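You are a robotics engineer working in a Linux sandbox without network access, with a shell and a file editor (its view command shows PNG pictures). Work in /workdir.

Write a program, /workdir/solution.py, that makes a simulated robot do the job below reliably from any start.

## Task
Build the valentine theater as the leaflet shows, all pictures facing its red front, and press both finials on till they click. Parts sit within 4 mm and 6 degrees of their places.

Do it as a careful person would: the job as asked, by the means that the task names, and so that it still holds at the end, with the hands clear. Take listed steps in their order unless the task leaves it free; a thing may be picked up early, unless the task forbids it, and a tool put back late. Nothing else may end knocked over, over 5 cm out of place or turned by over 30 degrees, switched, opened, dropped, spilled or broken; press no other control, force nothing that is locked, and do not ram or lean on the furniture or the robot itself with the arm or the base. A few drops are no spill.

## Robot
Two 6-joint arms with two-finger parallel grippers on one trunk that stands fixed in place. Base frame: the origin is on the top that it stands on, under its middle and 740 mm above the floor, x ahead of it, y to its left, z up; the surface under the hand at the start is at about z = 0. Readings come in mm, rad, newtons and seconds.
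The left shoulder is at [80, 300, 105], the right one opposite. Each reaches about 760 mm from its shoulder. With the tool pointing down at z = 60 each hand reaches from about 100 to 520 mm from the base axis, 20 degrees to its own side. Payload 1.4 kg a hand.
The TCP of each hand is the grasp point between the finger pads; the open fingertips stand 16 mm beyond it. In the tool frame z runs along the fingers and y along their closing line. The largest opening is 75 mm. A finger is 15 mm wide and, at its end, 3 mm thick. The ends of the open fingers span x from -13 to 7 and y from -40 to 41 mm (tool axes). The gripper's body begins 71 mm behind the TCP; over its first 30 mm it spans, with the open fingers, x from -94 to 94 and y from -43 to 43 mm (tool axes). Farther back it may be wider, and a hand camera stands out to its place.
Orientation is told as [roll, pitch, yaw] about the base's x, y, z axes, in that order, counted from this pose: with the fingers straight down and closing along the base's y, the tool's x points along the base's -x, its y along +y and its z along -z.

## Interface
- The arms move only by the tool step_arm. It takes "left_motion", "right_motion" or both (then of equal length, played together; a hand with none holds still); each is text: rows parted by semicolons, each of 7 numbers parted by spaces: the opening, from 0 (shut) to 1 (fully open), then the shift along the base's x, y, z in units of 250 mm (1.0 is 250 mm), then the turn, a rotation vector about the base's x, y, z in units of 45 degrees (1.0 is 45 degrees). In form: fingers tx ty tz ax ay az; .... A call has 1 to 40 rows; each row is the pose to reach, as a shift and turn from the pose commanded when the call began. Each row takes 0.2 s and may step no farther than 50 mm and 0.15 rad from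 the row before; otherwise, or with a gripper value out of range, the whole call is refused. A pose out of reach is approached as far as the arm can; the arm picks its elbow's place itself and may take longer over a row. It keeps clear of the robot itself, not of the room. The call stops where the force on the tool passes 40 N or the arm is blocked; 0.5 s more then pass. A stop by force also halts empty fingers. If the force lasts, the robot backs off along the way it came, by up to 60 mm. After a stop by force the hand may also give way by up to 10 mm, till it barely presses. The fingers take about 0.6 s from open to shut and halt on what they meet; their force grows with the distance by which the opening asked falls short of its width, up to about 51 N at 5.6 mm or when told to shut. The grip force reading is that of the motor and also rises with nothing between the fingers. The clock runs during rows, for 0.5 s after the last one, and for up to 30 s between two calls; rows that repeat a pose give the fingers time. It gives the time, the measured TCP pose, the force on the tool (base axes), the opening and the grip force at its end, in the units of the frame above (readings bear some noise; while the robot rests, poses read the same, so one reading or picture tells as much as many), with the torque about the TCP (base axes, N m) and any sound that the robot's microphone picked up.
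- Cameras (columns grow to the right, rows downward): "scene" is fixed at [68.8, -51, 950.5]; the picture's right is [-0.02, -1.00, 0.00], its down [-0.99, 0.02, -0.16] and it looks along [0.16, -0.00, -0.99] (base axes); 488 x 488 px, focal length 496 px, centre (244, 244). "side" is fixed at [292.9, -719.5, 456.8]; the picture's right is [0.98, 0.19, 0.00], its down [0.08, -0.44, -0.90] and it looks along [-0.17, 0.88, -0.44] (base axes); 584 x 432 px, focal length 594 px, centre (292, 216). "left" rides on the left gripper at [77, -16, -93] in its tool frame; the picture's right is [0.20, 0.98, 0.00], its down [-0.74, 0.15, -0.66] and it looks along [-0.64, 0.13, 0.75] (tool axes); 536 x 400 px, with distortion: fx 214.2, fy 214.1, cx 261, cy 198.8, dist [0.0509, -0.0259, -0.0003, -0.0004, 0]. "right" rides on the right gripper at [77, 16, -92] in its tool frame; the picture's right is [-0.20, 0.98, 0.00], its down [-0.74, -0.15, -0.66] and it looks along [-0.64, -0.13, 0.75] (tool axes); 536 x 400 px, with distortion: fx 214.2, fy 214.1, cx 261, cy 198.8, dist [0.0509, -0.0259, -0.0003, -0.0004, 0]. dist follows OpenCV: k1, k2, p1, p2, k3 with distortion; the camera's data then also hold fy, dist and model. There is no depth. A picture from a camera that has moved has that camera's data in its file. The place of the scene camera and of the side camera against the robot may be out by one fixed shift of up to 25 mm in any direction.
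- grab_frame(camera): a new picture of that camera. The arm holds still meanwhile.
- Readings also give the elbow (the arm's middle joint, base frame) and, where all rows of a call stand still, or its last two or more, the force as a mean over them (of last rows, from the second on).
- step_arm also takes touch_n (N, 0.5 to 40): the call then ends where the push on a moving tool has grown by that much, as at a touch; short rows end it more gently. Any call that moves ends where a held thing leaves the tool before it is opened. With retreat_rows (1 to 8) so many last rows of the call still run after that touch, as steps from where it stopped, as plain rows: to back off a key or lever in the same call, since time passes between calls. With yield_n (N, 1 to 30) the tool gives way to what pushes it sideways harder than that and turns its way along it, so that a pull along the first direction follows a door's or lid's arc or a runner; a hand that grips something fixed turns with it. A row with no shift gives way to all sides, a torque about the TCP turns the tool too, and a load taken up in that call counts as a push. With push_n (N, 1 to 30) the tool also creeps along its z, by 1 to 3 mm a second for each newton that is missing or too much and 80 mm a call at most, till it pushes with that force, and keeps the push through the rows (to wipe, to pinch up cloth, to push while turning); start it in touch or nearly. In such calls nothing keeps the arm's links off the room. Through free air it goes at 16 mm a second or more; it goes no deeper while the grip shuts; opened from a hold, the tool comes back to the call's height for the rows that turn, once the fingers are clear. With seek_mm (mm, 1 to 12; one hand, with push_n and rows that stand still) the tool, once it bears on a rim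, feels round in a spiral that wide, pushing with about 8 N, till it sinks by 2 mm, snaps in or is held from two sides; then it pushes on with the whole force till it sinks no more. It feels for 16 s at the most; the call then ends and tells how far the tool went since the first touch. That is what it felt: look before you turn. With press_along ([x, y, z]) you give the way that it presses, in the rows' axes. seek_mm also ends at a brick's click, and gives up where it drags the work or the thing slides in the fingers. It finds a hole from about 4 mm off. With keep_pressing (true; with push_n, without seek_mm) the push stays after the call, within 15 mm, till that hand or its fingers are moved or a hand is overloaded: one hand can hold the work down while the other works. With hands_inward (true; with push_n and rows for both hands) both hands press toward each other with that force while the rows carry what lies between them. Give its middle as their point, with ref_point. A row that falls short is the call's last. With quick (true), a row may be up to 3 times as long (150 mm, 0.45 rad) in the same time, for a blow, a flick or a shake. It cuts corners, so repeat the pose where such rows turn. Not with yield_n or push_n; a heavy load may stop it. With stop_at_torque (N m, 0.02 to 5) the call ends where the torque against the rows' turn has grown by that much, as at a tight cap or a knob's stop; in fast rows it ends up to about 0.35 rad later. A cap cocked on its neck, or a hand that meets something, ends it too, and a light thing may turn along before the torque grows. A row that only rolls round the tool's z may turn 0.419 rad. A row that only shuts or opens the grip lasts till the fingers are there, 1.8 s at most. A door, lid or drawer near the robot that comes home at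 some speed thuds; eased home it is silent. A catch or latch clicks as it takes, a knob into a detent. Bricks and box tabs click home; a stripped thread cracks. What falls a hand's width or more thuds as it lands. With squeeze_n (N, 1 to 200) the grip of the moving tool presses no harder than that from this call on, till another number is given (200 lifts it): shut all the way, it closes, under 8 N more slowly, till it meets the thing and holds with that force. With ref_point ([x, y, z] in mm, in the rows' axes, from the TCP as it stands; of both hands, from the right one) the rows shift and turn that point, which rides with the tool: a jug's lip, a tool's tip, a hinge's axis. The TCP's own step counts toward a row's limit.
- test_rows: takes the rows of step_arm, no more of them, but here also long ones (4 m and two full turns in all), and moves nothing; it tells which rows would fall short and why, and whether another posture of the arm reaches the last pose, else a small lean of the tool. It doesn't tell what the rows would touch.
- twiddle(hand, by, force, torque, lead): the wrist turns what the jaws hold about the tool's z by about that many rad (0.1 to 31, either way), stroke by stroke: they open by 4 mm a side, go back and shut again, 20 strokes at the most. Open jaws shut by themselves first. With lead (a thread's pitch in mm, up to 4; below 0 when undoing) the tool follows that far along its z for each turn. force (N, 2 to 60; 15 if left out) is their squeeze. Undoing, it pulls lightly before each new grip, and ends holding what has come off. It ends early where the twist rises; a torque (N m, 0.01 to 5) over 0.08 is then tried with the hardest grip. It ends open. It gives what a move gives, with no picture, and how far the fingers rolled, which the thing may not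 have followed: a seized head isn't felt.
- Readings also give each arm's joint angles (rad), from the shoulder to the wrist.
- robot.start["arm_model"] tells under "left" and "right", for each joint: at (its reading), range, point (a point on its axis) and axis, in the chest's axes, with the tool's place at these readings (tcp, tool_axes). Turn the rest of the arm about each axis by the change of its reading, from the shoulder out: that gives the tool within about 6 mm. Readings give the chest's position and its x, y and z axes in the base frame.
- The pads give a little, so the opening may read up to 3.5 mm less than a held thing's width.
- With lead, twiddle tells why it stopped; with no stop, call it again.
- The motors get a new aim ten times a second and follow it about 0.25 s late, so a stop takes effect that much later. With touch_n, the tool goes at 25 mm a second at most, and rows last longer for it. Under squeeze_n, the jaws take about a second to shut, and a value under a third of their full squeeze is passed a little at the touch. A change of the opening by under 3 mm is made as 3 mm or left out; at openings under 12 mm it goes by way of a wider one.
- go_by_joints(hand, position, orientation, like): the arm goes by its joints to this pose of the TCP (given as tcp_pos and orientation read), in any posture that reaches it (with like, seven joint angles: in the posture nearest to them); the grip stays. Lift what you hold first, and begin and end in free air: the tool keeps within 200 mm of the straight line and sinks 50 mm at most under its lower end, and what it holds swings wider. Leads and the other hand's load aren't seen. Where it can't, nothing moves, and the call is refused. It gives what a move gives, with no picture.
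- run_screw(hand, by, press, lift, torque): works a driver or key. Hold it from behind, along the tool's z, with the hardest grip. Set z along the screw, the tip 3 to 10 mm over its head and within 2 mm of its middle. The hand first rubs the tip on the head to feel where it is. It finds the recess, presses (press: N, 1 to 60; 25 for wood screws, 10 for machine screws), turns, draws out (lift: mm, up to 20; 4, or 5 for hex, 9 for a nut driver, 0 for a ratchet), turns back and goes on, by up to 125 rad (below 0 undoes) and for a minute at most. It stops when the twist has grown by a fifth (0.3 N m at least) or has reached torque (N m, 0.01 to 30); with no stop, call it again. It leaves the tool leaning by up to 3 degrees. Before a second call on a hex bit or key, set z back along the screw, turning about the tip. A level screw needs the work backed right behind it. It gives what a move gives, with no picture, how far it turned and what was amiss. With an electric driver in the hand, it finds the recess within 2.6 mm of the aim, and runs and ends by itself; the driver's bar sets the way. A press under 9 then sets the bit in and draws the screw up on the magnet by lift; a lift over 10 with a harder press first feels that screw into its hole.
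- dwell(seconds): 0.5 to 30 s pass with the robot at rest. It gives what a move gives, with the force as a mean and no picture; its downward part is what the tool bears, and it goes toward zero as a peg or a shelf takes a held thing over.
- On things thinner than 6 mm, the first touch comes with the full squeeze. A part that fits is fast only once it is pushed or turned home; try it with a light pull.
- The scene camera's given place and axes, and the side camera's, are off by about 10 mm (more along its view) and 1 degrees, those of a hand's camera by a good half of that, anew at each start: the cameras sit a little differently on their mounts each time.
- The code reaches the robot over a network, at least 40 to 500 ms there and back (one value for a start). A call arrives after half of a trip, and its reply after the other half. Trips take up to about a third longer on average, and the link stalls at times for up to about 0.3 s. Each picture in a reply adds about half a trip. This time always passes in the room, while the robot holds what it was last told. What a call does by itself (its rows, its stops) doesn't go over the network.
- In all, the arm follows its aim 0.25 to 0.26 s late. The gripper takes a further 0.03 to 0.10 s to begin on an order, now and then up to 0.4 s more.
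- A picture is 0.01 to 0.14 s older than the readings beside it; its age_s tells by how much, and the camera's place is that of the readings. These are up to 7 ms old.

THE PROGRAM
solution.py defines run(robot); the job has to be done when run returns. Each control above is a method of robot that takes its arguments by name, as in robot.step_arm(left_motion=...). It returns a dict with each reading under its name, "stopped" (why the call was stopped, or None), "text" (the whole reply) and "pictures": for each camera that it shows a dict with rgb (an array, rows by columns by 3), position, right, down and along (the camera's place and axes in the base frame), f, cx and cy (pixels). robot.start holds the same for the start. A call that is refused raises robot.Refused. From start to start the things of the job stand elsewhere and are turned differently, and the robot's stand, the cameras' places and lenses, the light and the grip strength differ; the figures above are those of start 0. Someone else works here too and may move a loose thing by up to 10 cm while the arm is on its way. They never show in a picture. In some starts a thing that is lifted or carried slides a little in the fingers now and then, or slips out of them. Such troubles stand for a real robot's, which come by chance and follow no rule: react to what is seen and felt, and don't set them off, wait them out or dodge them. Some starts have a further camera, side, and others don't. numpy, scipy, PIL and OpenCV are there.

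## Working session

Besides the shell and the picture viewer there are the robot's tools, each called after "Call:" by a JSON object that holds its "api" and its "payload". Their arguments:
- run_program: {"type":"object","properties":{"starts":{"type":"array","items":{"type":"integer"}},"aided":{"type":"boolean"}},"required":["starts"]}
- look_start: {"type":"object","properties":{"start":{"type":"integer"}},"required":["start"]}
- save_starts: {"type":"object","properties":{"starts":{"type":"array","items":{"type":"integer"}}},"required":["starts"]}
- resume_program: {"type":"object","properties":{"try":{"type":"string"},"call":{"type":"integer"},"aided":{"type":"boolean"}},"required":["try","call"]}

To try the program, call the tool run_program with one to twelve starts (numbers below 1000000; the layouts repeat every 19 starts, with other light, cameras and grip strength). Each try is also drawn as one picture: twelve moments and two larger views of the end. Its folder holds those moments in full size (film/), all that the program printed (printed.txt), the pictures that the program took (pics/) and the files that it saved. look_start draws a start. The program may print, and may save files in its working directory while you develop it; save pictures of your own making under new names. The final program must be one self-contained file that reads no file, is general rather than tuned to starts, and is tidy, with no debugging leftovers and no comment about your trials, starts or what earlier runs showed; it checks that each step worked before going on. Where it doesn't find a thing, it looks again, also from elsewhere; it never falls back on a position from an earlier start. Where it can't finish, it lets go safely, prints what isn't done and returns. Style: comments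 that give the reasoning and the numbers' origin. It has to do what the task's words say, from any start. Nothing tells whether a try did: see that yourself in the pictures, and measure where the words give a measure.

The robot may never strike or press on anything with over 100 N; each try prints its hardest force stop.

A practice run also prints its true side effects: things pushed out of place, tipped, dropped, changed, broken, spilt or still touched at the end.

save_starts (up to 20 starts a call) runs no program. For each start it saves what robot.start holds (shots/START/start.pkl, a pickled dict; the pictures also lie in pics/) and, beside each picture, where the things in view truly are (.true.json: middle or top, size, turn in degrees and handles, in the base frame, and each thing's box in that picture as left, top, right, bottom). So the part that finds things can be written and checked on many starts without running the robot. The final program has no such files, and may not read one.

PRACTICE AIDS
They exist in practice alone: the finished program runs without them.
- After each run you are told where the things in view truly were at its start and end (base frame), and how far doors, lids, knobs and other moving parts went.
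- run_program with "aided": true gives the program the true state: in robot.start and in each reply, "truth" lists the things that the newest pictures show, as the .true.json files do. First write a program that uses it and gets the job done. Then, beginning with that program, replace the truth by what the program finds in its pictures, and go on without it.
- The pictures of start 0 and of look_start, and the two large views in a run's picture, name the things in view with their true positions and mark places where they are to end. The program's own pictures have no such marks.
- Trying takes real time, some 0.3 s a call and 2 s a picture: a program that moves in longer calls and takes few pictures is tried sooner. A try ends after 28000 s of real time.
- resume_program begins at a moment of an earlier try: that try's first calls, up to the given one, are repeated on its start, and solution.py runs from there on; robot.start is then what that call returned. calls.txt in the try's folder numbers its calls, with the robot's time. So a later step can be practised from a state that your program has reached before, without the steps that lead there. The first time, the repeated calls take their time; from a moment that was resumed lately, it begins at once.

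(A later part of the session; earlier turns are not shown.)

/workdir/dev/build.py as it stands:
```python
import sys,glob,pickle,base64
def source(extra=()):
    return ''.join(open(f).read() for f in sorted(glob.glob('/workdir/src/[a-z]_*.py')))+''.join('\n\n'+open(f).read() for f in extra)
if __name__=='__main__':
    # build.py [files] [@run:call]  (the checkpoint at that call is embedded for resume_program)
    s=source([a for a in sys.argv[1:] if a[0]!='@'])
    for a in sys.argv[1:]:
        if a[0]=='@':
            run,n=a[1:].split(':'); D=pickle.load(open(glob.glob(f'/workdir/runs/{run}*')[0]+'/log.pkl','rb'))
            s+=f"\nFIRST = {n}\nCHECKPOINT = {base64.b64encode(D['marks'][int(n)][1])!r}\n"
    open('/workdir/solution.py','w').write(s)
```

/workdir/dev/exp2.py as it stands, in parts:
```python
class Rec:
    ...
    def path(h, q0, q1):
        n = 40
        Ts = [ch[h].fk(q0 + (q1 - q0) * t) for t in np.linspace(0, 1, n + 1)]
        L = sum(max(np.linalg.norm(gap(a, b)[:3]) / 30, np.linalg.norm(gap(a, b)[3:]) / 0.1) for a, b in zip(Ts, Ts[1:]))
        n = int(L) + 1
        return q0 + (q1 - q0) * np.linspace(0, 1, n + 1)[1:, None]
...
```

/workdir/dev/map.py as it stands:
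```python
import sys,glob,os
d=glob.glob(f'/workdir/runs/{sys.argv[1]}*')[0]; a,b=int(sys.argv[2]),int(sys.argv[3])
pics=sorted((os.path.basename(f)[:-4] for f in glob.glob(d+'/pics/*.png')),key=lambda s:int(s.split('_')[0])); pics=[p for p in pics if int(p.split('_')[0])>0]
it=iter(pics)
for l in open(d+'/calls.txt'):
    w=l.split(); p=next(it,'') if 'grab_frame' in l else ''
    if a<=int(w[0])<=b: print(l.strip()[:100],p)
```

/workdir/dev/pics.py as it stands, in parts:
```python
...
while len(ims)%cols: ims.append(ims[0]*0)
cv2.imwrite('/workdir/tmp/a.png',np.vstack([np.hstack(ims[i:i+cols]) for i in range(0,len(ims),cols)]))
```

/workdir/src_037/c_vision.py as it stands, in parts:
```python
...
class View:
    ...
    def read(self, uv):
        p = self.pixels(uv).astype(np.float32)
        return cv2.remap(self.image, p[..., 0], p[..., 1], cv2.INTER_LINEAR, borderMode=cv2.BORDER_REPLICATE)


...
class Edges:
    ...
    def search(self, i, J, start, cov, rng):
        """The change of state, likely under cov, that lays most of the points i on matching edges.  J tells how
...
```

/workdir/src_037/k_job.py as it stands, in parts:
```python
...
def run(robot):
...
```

```bash
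cd /workdir; export OMP_NUM_THREADS=1; python3 dev/map.py 038_start162 30 42 | grep grab; python3 dev/map.py 038_start160 30 50 | grep grab; grep -h "PLAN wall_a left hd0 t30" runs/036_*/said.txt -l; python3 - <<'E'
import cv2,numpy as np,subprocess,glob,re
def pic(run,call):
    return subprocess.run(['python3','dev/map.py',run,str(call),str(call)],capture_output=True,text=True).stdout.split()[-1]
def im(run,n,label):
    a=cv2.imread(f'runs/{run}/pics/{n}.png')[::-1,::-1]
    a=np.ascontiguousarray(a[:, 130:420]); cv2.putText(a,label,(4,18),0,0.55,(0,255,255),2); return a
ref=None
for f in sorted(glob.glob('runs/036_*/said.txt')):
    L=open(f).read()
    m=re.search(r'PLAN wall_a left hd0 t30 at\(0, 0, 84\).*?\[(\d+)\] lifted ([^\n]*)',L,re.S)
    if m: print(f,m[1],m[2]); ref=ref or (f.split('/')[1],int(m[1]))
r=[im('037_start162','051_left','162 unaided, lifted'),im('038_start162',pic('038_start162',38),'162 rerun, slid 21'),im(ref[0],pic(*ref),'same grip, no slide'),
   im('037_start160','057_right','160 unaided, lifted'),im('037_start160','085_right','160 unaided, last'),im('038_start160',pic('038_start160',46),'160 rerun, no slide')]
cv2.imwrite('tmp/a.png',np.hstack(r))
E
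```

```text
32 94.2 s grab_frame 044_left
34 96.7 s grab_frame 046_left
38 103.0 s grab_frame 051_left
40 107.8 s grab_frame 054_left
42 113.2 s grab_frame 056_left
33 95.5 s grab_frame 045_right
40 101.7 s grab_frame 053_right
46 108.7 s grab_frame 060_right
48 111.9 s grab_frame 063_right
50 115.9 s grab_frame 065_right
runs/036_start145/said.txt
runs/036_start147/said.txt
runs/036_start148/said.txt
runs/036_start150/said.txt
runs/036_start151/said.txt
runs/036_start152/said.txt
runs/036_start153/said.txt
runs/036_start154/said.txt
runs/036_start155/said.txt
runs/036_start145/said.txt 38 22 [  0.41 128.  ] [ 0.16 -0.26 -0.53  0.08  0.21 -0.26] 12.5
runs/036_start147/said.txt 40 22 [  0.55 181.  ] [ 0.26 -0.11 -0.41  0.2   0.11 -0.07] 12.5
runs/036_start148/said.txt 41 22 [  0.3 120. ] [ 0.03 -1.87 -0.6   0.93  0.01 -0.58] 12.6
runs/036_start150/said.txt 39 22 [  0.6 235. ] [-0.04  0.79 -0.1  -0.22  0.1   0.51] 12.6
runs/036_start151/said.txt 41 22 [  0.47 158.  ] [ 0.23 -0.07 -0.32  0.02  0.08 -0.2 ] 12.6
runs/036_start152/said.txt 38 22 [  0.64 194.  ] [-0.26  0.27 -0.81 -0.08 -0.01  0.02] 12.4
runs/036_start153/said.txt 42 22 [  0.56 182.  ] [ 0.05  0.11 -0.13 -0.06  0.1  -0.11] 12.5
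runs/036_start154/said.txt 40 22 [  0.54 185.  ] [ 0.33 -0.11 -0.26  0.07  0.22 -0.11] 12.5
runs/036_start155/said.txt 39 22 [  0.56 183.  ] [ 0.03  0.43 -0.31 -0.2   0.02  0.07] 12.6
```

View /workdir/tmp/a.png

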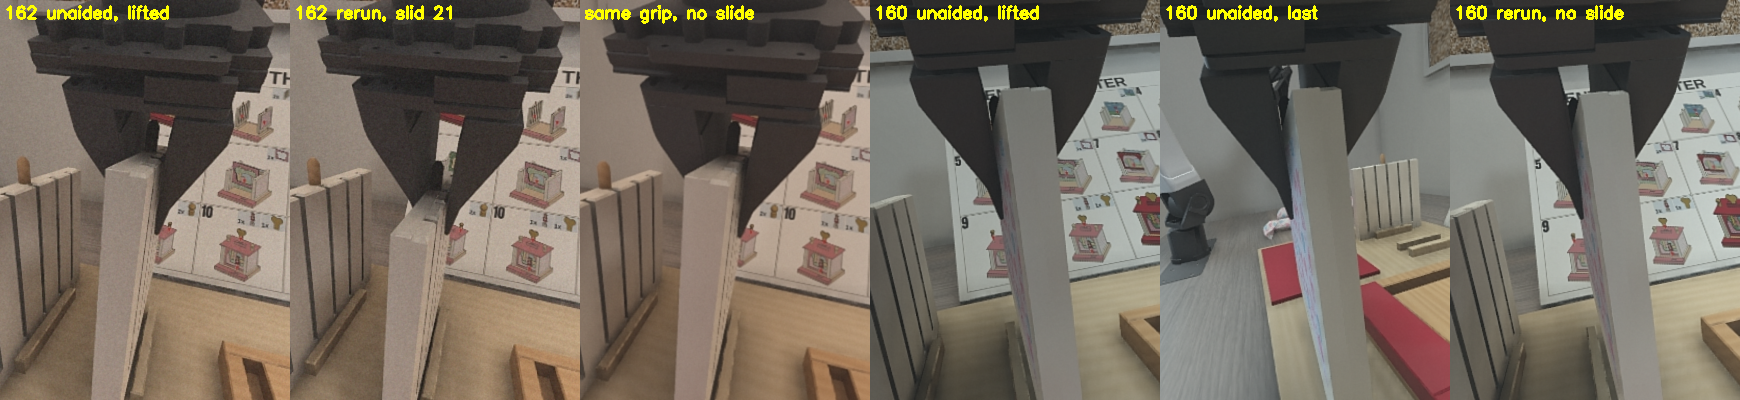

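```bash
cd /workdir; export OMP_NUM_THREADS=1; for s in 160 162; do python3 dev/map.py 037_start$s 92 175 | awk '/grab_frame/ {printf "%s:%s ", $1, $NF}' | fold -w 220; echo; done; python3 - <<'E'
import cv2,numpy as np,glob,os
def row(s,cam,lo,hi):
    P=sorted((p for p in glob.glob(f'runs/037_start{s}/pics/*_{cam}.png') if lo<=int(os.path.basename(p).split('_')[0])<=hi))[:14]
    out=[]
    for p in P:
        a=np.ascontiguousarray(cv2.imread(p)[::-1,::-1][40:330, 150:390]); cv2.putText(a,f'{s} {os.path.basename(p)[:3]}',(4,18),0,0.55,(0,255,255),2); out.append(a)
    out+= [out[0]*0]*(14-len(out))
    return np.vstack([np.hstack(out[:7]),np.hstack(out[7:])])
cv2.imwrite('tmp/a.png',np.vstack([row(160,'left',132,175),row(162,'right',126,170)]))
E
```

```text
92:116_scene 96:121_left 100:125_left 107:132_left 109:135_left 111:137_left 113:139_left 115:141_left 117:144_left 119:146_left 121:148_left 123:150_left 125:153_left 127:155_left 129:157_left 131:159_left 133:162_left 
135:164_left 137:166_left 139:169_left 140:170_right 143:173_left 144:174_right 167:199_left 168:200_right 172:205_scene 175:208_left 
94:119_right 97:122_right 101:126_right 103:129_right 105:131_right 107:133_right 109:136_right 111:138_right 113:140_right 115:143_right 117:145_right 119:147_right 121:150_right 123:152_right 125:154_right 127:157_righ
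t 129:159_right 131:162_left 132:163_right 135:166_left 136:167_right 159:192_left 160:193_right 163:197_scene 166:200_left 168:202_left 172:206_left 174:209_left 
```

View /workdir/tmp/a.png

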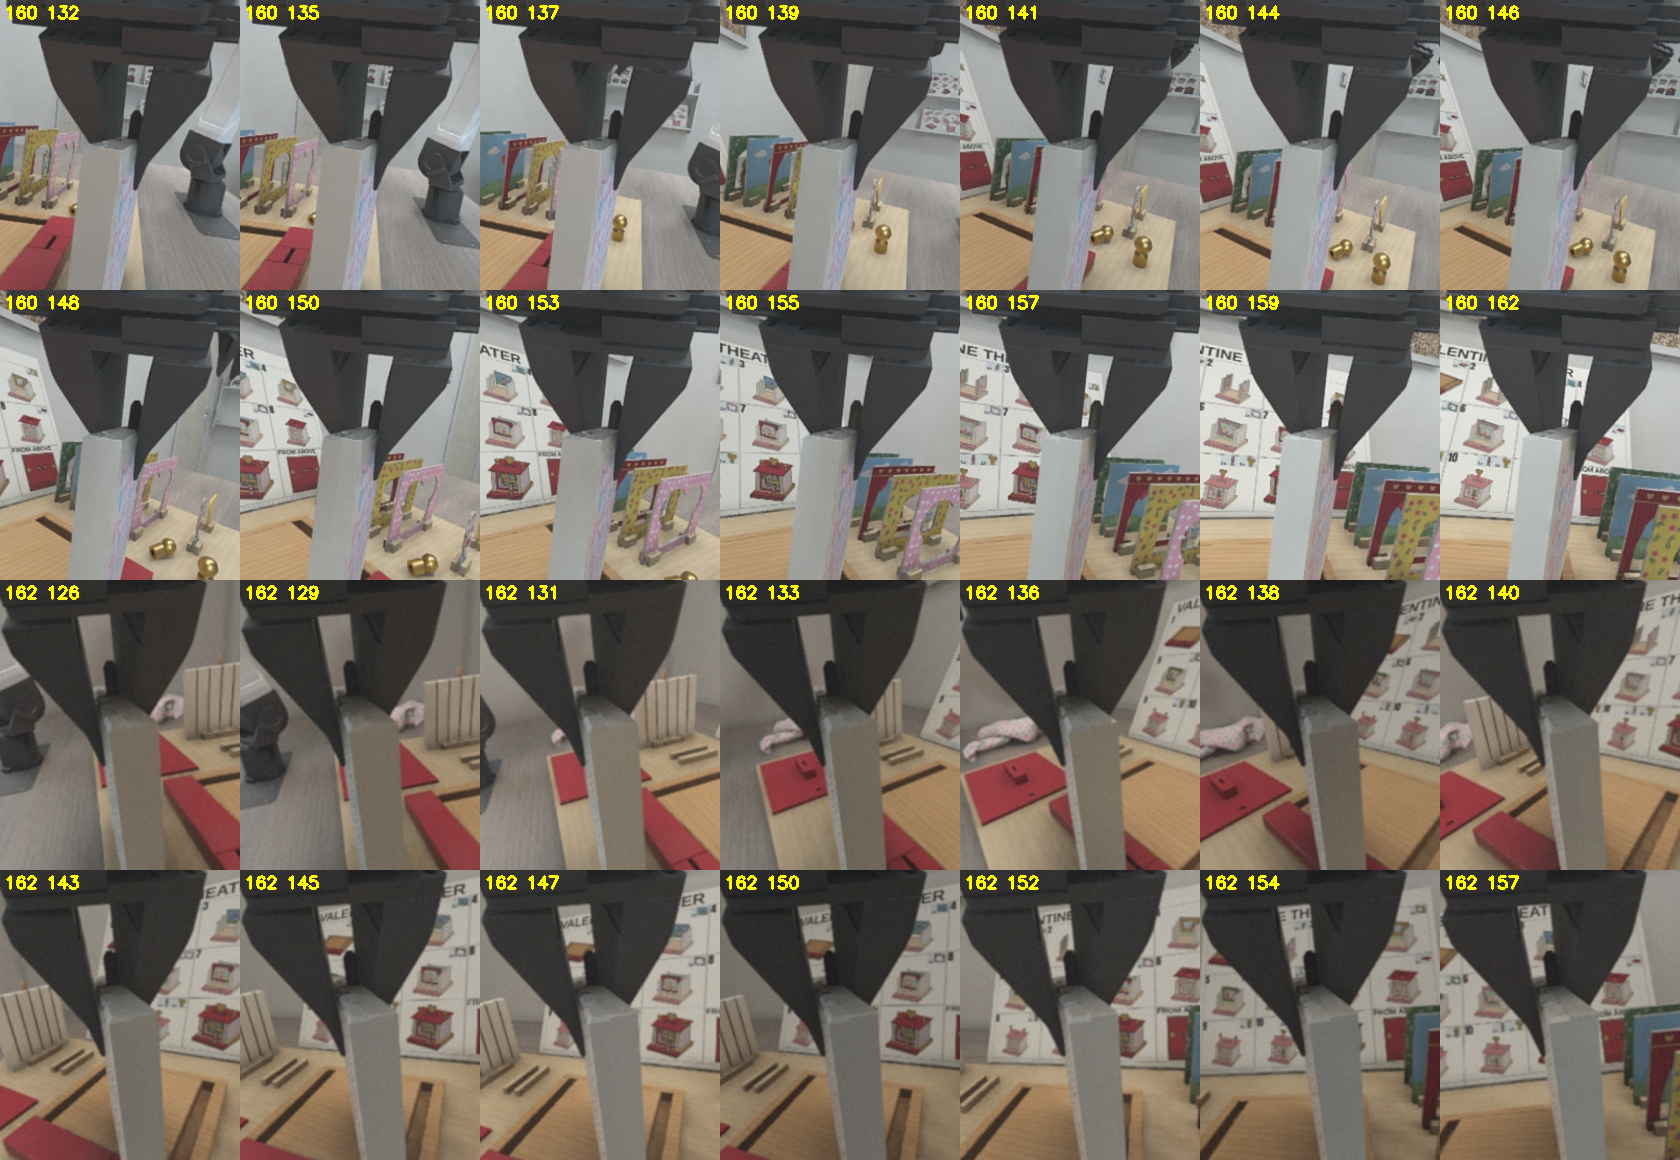

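```bash
cd /workdir; python3 dev/final.py; cmp solution.py tmp/final_037.py && echo "same as the tested file"; grep -n -i -E "\b(trials?|starts?|runs?|tried|earlier|debug|todo|truth|aided)\b" solution.py | grep -E '#|"""' | cut -c1-170; echo ---; grep -n -E "print\(|open\(|pickle|imwrite|imread|sleep|np\.(load|save)" solution.py; echo ---; python3 - <<'E'
import ast,io,tokenize
s=open('/workdir/solution.py').read()
for t in tokenize.generate_tokens(io.StringIO(s).readline):
    if t.type==tokenize.COMMENT and t.start[0]<1650: print(t.start[0],t.string[:118])
E
```

```text
undefined set()
never read {'__init__', '_', 'run'}
attributes never read set()
2147 lines, longest 120 over 130: 0
same as the tested file
266:# The leaflet, in a frame whose x runs up its slope.
403:        # Leave out edges without contrast, those in a crowd, and those that run close behind another thing's outline.
475:        the state moves them, start their offsets so far.  Random guesses, ever closer round the best ones."""
570:# From robot.start["arm_model"].  Angles are counted as on the right arm, the fifth from its middle.
667:        """Starts an entry afresh, unrelated to the others."""
934:        """Joint angles (as read) to go through from start to goal, or None.  Two trees grow toward each other.
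1001:    """Poses along the straight line from start to end, about step mm apart."""
1109:            # Each stretch starts and ends slowly, so that the arm, which trails its aim, cuts no corner.
1159:    the scene camera's picture of the start, then in a new one from each camera."""
1168:    start, best = robot.start, (0.35,)  # a right fit has a merit of over 0.45, a wrong one of under 0.3
1290:        """From the start, where the fingers may hang between the walls, straight up; the arm gets no higher
1667:        and the scene camera's view.  A hand that has no free way is tried again after the other."""
1967:        once let go.  A card that stops much higher runs beside a groove, and more force would spread the walls."""
2138:        # that can't be got at is tried again when the others are out of its way.
---
2130:        print(f'Setback: {trouble}.')
2146:    print('Not in place: ' + ', '.join(missing) if missing else 'The theater is built.')
---
24 # ---------------------------------------------------------------- poses
25 # A pose is a 4 x 4 matrix; a twist is a shift and a rotation vector, six numbers.
28 # the tool's axes with the fingers straight down
102 # ---------------------------------------------------------------- the kit and the hand
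103 # Sizes were measured by fitting these shapes to many close views.  Colours need only be about right: they
104 # tell which way an edge's contrast goes.
131 # 2 points, 2 faces
165 # of the built theater
166 # the middle of a finial's ball
167 # x of the cards' holders, which are at y = -195
168 # the leaflet's steps 3 to 7, from the back to the front
172 # The top edges are rounded, so the slots' rims show 0.8 mm under the top.
262 # The table, the room's wall behind the leaflet, and the cloth to the left of the board.
266 # The leaflet, in a frame whose x runs up its slope.
271 # the middle between the pads, in the tool frame
272 # A finger's cross-sections in the tool frame: z, then its x range, then its y range outward from the pad.
296 # Balls (x, y, z, radius) round the rails, the motor and the camera's stalk.
302 # ---------------------------------------------------------------- pictures
303 # Picture points (uv) are counted from the optical centre and free of distortion, until pixels are read.
311 # The darkest twentieth of a well-lit picture is under 70.  In an overexposed one light colours merge.
327 # beyond the picture's corners the polynomial would fold back
372 # the light comes from above
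376 # a profile across an edge has this many half-pixel steps to each side
393 # the same share, in space
403 # Leave out edges without contrast, those in a crowd, and those that run close behind another thing's outline.
411 # the lenses blur by about a pixel
413 # How many pixels each point goes across its edge for a millimetre along each axis.
439 # half the points' spacing
457 # The likeness is taken on relative steps, which light and colour cast don't change; the place on the
458 # plain ones, which don't draw it toward the dark side.
465 # of a parabola through the three
507 # the paint has 2, wood 1.25
551 # the camera's colour cast
554 # The ground stays under a share of 0.15, and in a pale picture the thing has 0.5.  Glints on the gold are
555 # up to 9 mm wide and have the ground's hue; what may be one counts half.
569 # ---------------------------------------------------------------- an arm's geometry
570 # From robot.start["arm_model"].  Angles are counted as on the right arm, the fifth from its middle.
573 # The elbow is kept from straightening, where the robot's own solver gives up.
575 # How far each joint gives (rad for each N m): in its motor, as found by pressing, and unread beyond its motor,
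576 # as fitted to camera poses.
580 # in the robot's base frame
647 # Boxes round an arm's foot, from its first joint, and 20 mm round the robot's thin trunk, in the base frame.
650 # ---------------------------------------------------------------- what is known, and how well
652 # what the model of an arm's errors leaves unexplained in a new posture
662 # part -> the hand that it rides with
696 # the first joint's backlash
785 # a finger
789 # A point is good to 0.45 px; the points of one edge share 0.2 px and 0.12 mm of bias besides.
857 # ---------------------------------------------------------------- keeping clear
859 # about how many mm of the hand a radian of each joint moves
923 # The first joint's axis counts too: with the wrist over it, the robot's own solver swings the arm round.
963 # upward is where there most often is room
981 # ---------------------------------------------------------------- moving and looking
991 # the units of step_arm's rows
1014 # what the next call's rows count from, in the terms of the readings
1109 # Each stretch starts and ends slowly, so that the arm, which trails its aim, cuts no corner.
1110 # At its fastest a row goes 42 mm or 0.13 rad (0.185 between the axes), within step_arm's limits.
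1141 # ---------------------------------------------------------------- finding the kit
1168 # a right fit has a merit of over 0.45, a wrong one of under 0.3
1172 # whichever camera it is, it stands in for that one here
1174 # Tilting the camera about the board changes its picture little, shifting it much.
1184 # The camera's told tilt is off by about a degree, which is worse than knowing that the table is level.
1190 # The figures below are the means and spreads of the arms' errors, as fitted to many camera poses.
1233 # The lead is in well-met edge points, of which a finial has only some 40; a wrong fit has a merit of 0.25.
1301 # Until a first view has fitted, the arm's place is unsure by some 20 mm, so it keeps far off.
1305 # with the fingers before the light board
1323 # ---------------------------------------------------------------- how to hold each part
1325 # a finial's tilt on its side, from its ball's and its foot's radius
1348 # The farther down a plate is held, the more it can slide before it is lost; the palm must stay off its top.
1354 # Where the hand would meet a wall, the grooves guide the card down the last bit by themselves.
1366 # In its slot it stands too near the roof for a finger behind it, so it has to be held by its edges there.
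1370 # A finial is held at the fingers' ends, or these would meet the board beside one that lies.  Where there is
1371 # little room, a lying one is taken askew, which turns it a bit, or from end to end.
1407 # the opening for pushing: two points of touch steer better than one
1414 # all but the ground
1418 # poses repeat on a round part
1507 # the fingertips 3 mm over the ground
1531 # ---------------------------------------------------------------- the job
1533 # as in the leaflet
1535 # The parts that have no holder: their colour, the poses that they can lie in, and two points of theirs by
1536 # which poses are told apart.
1540 # Offsets (x, y, turn in degrees) to try when a part stays on its slot's rim, which takes it from about 1 mm off.
1543 # How a part may have moved since it was seen: in the fingers, on the board, as it was let go, and in a fall.
1546 # a part's play in its seat
1547 # A sheet sways by up to LEAN degrees in its holder, whose slot is 12 mm deep and 1 mm wider than it.
1549 # on a wall: the pads' middle, when the fingertips hold it by its peg
1585 # the roof may lie either way round, but the heart is to face the front
1602 # on its very rim it would not stay
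```

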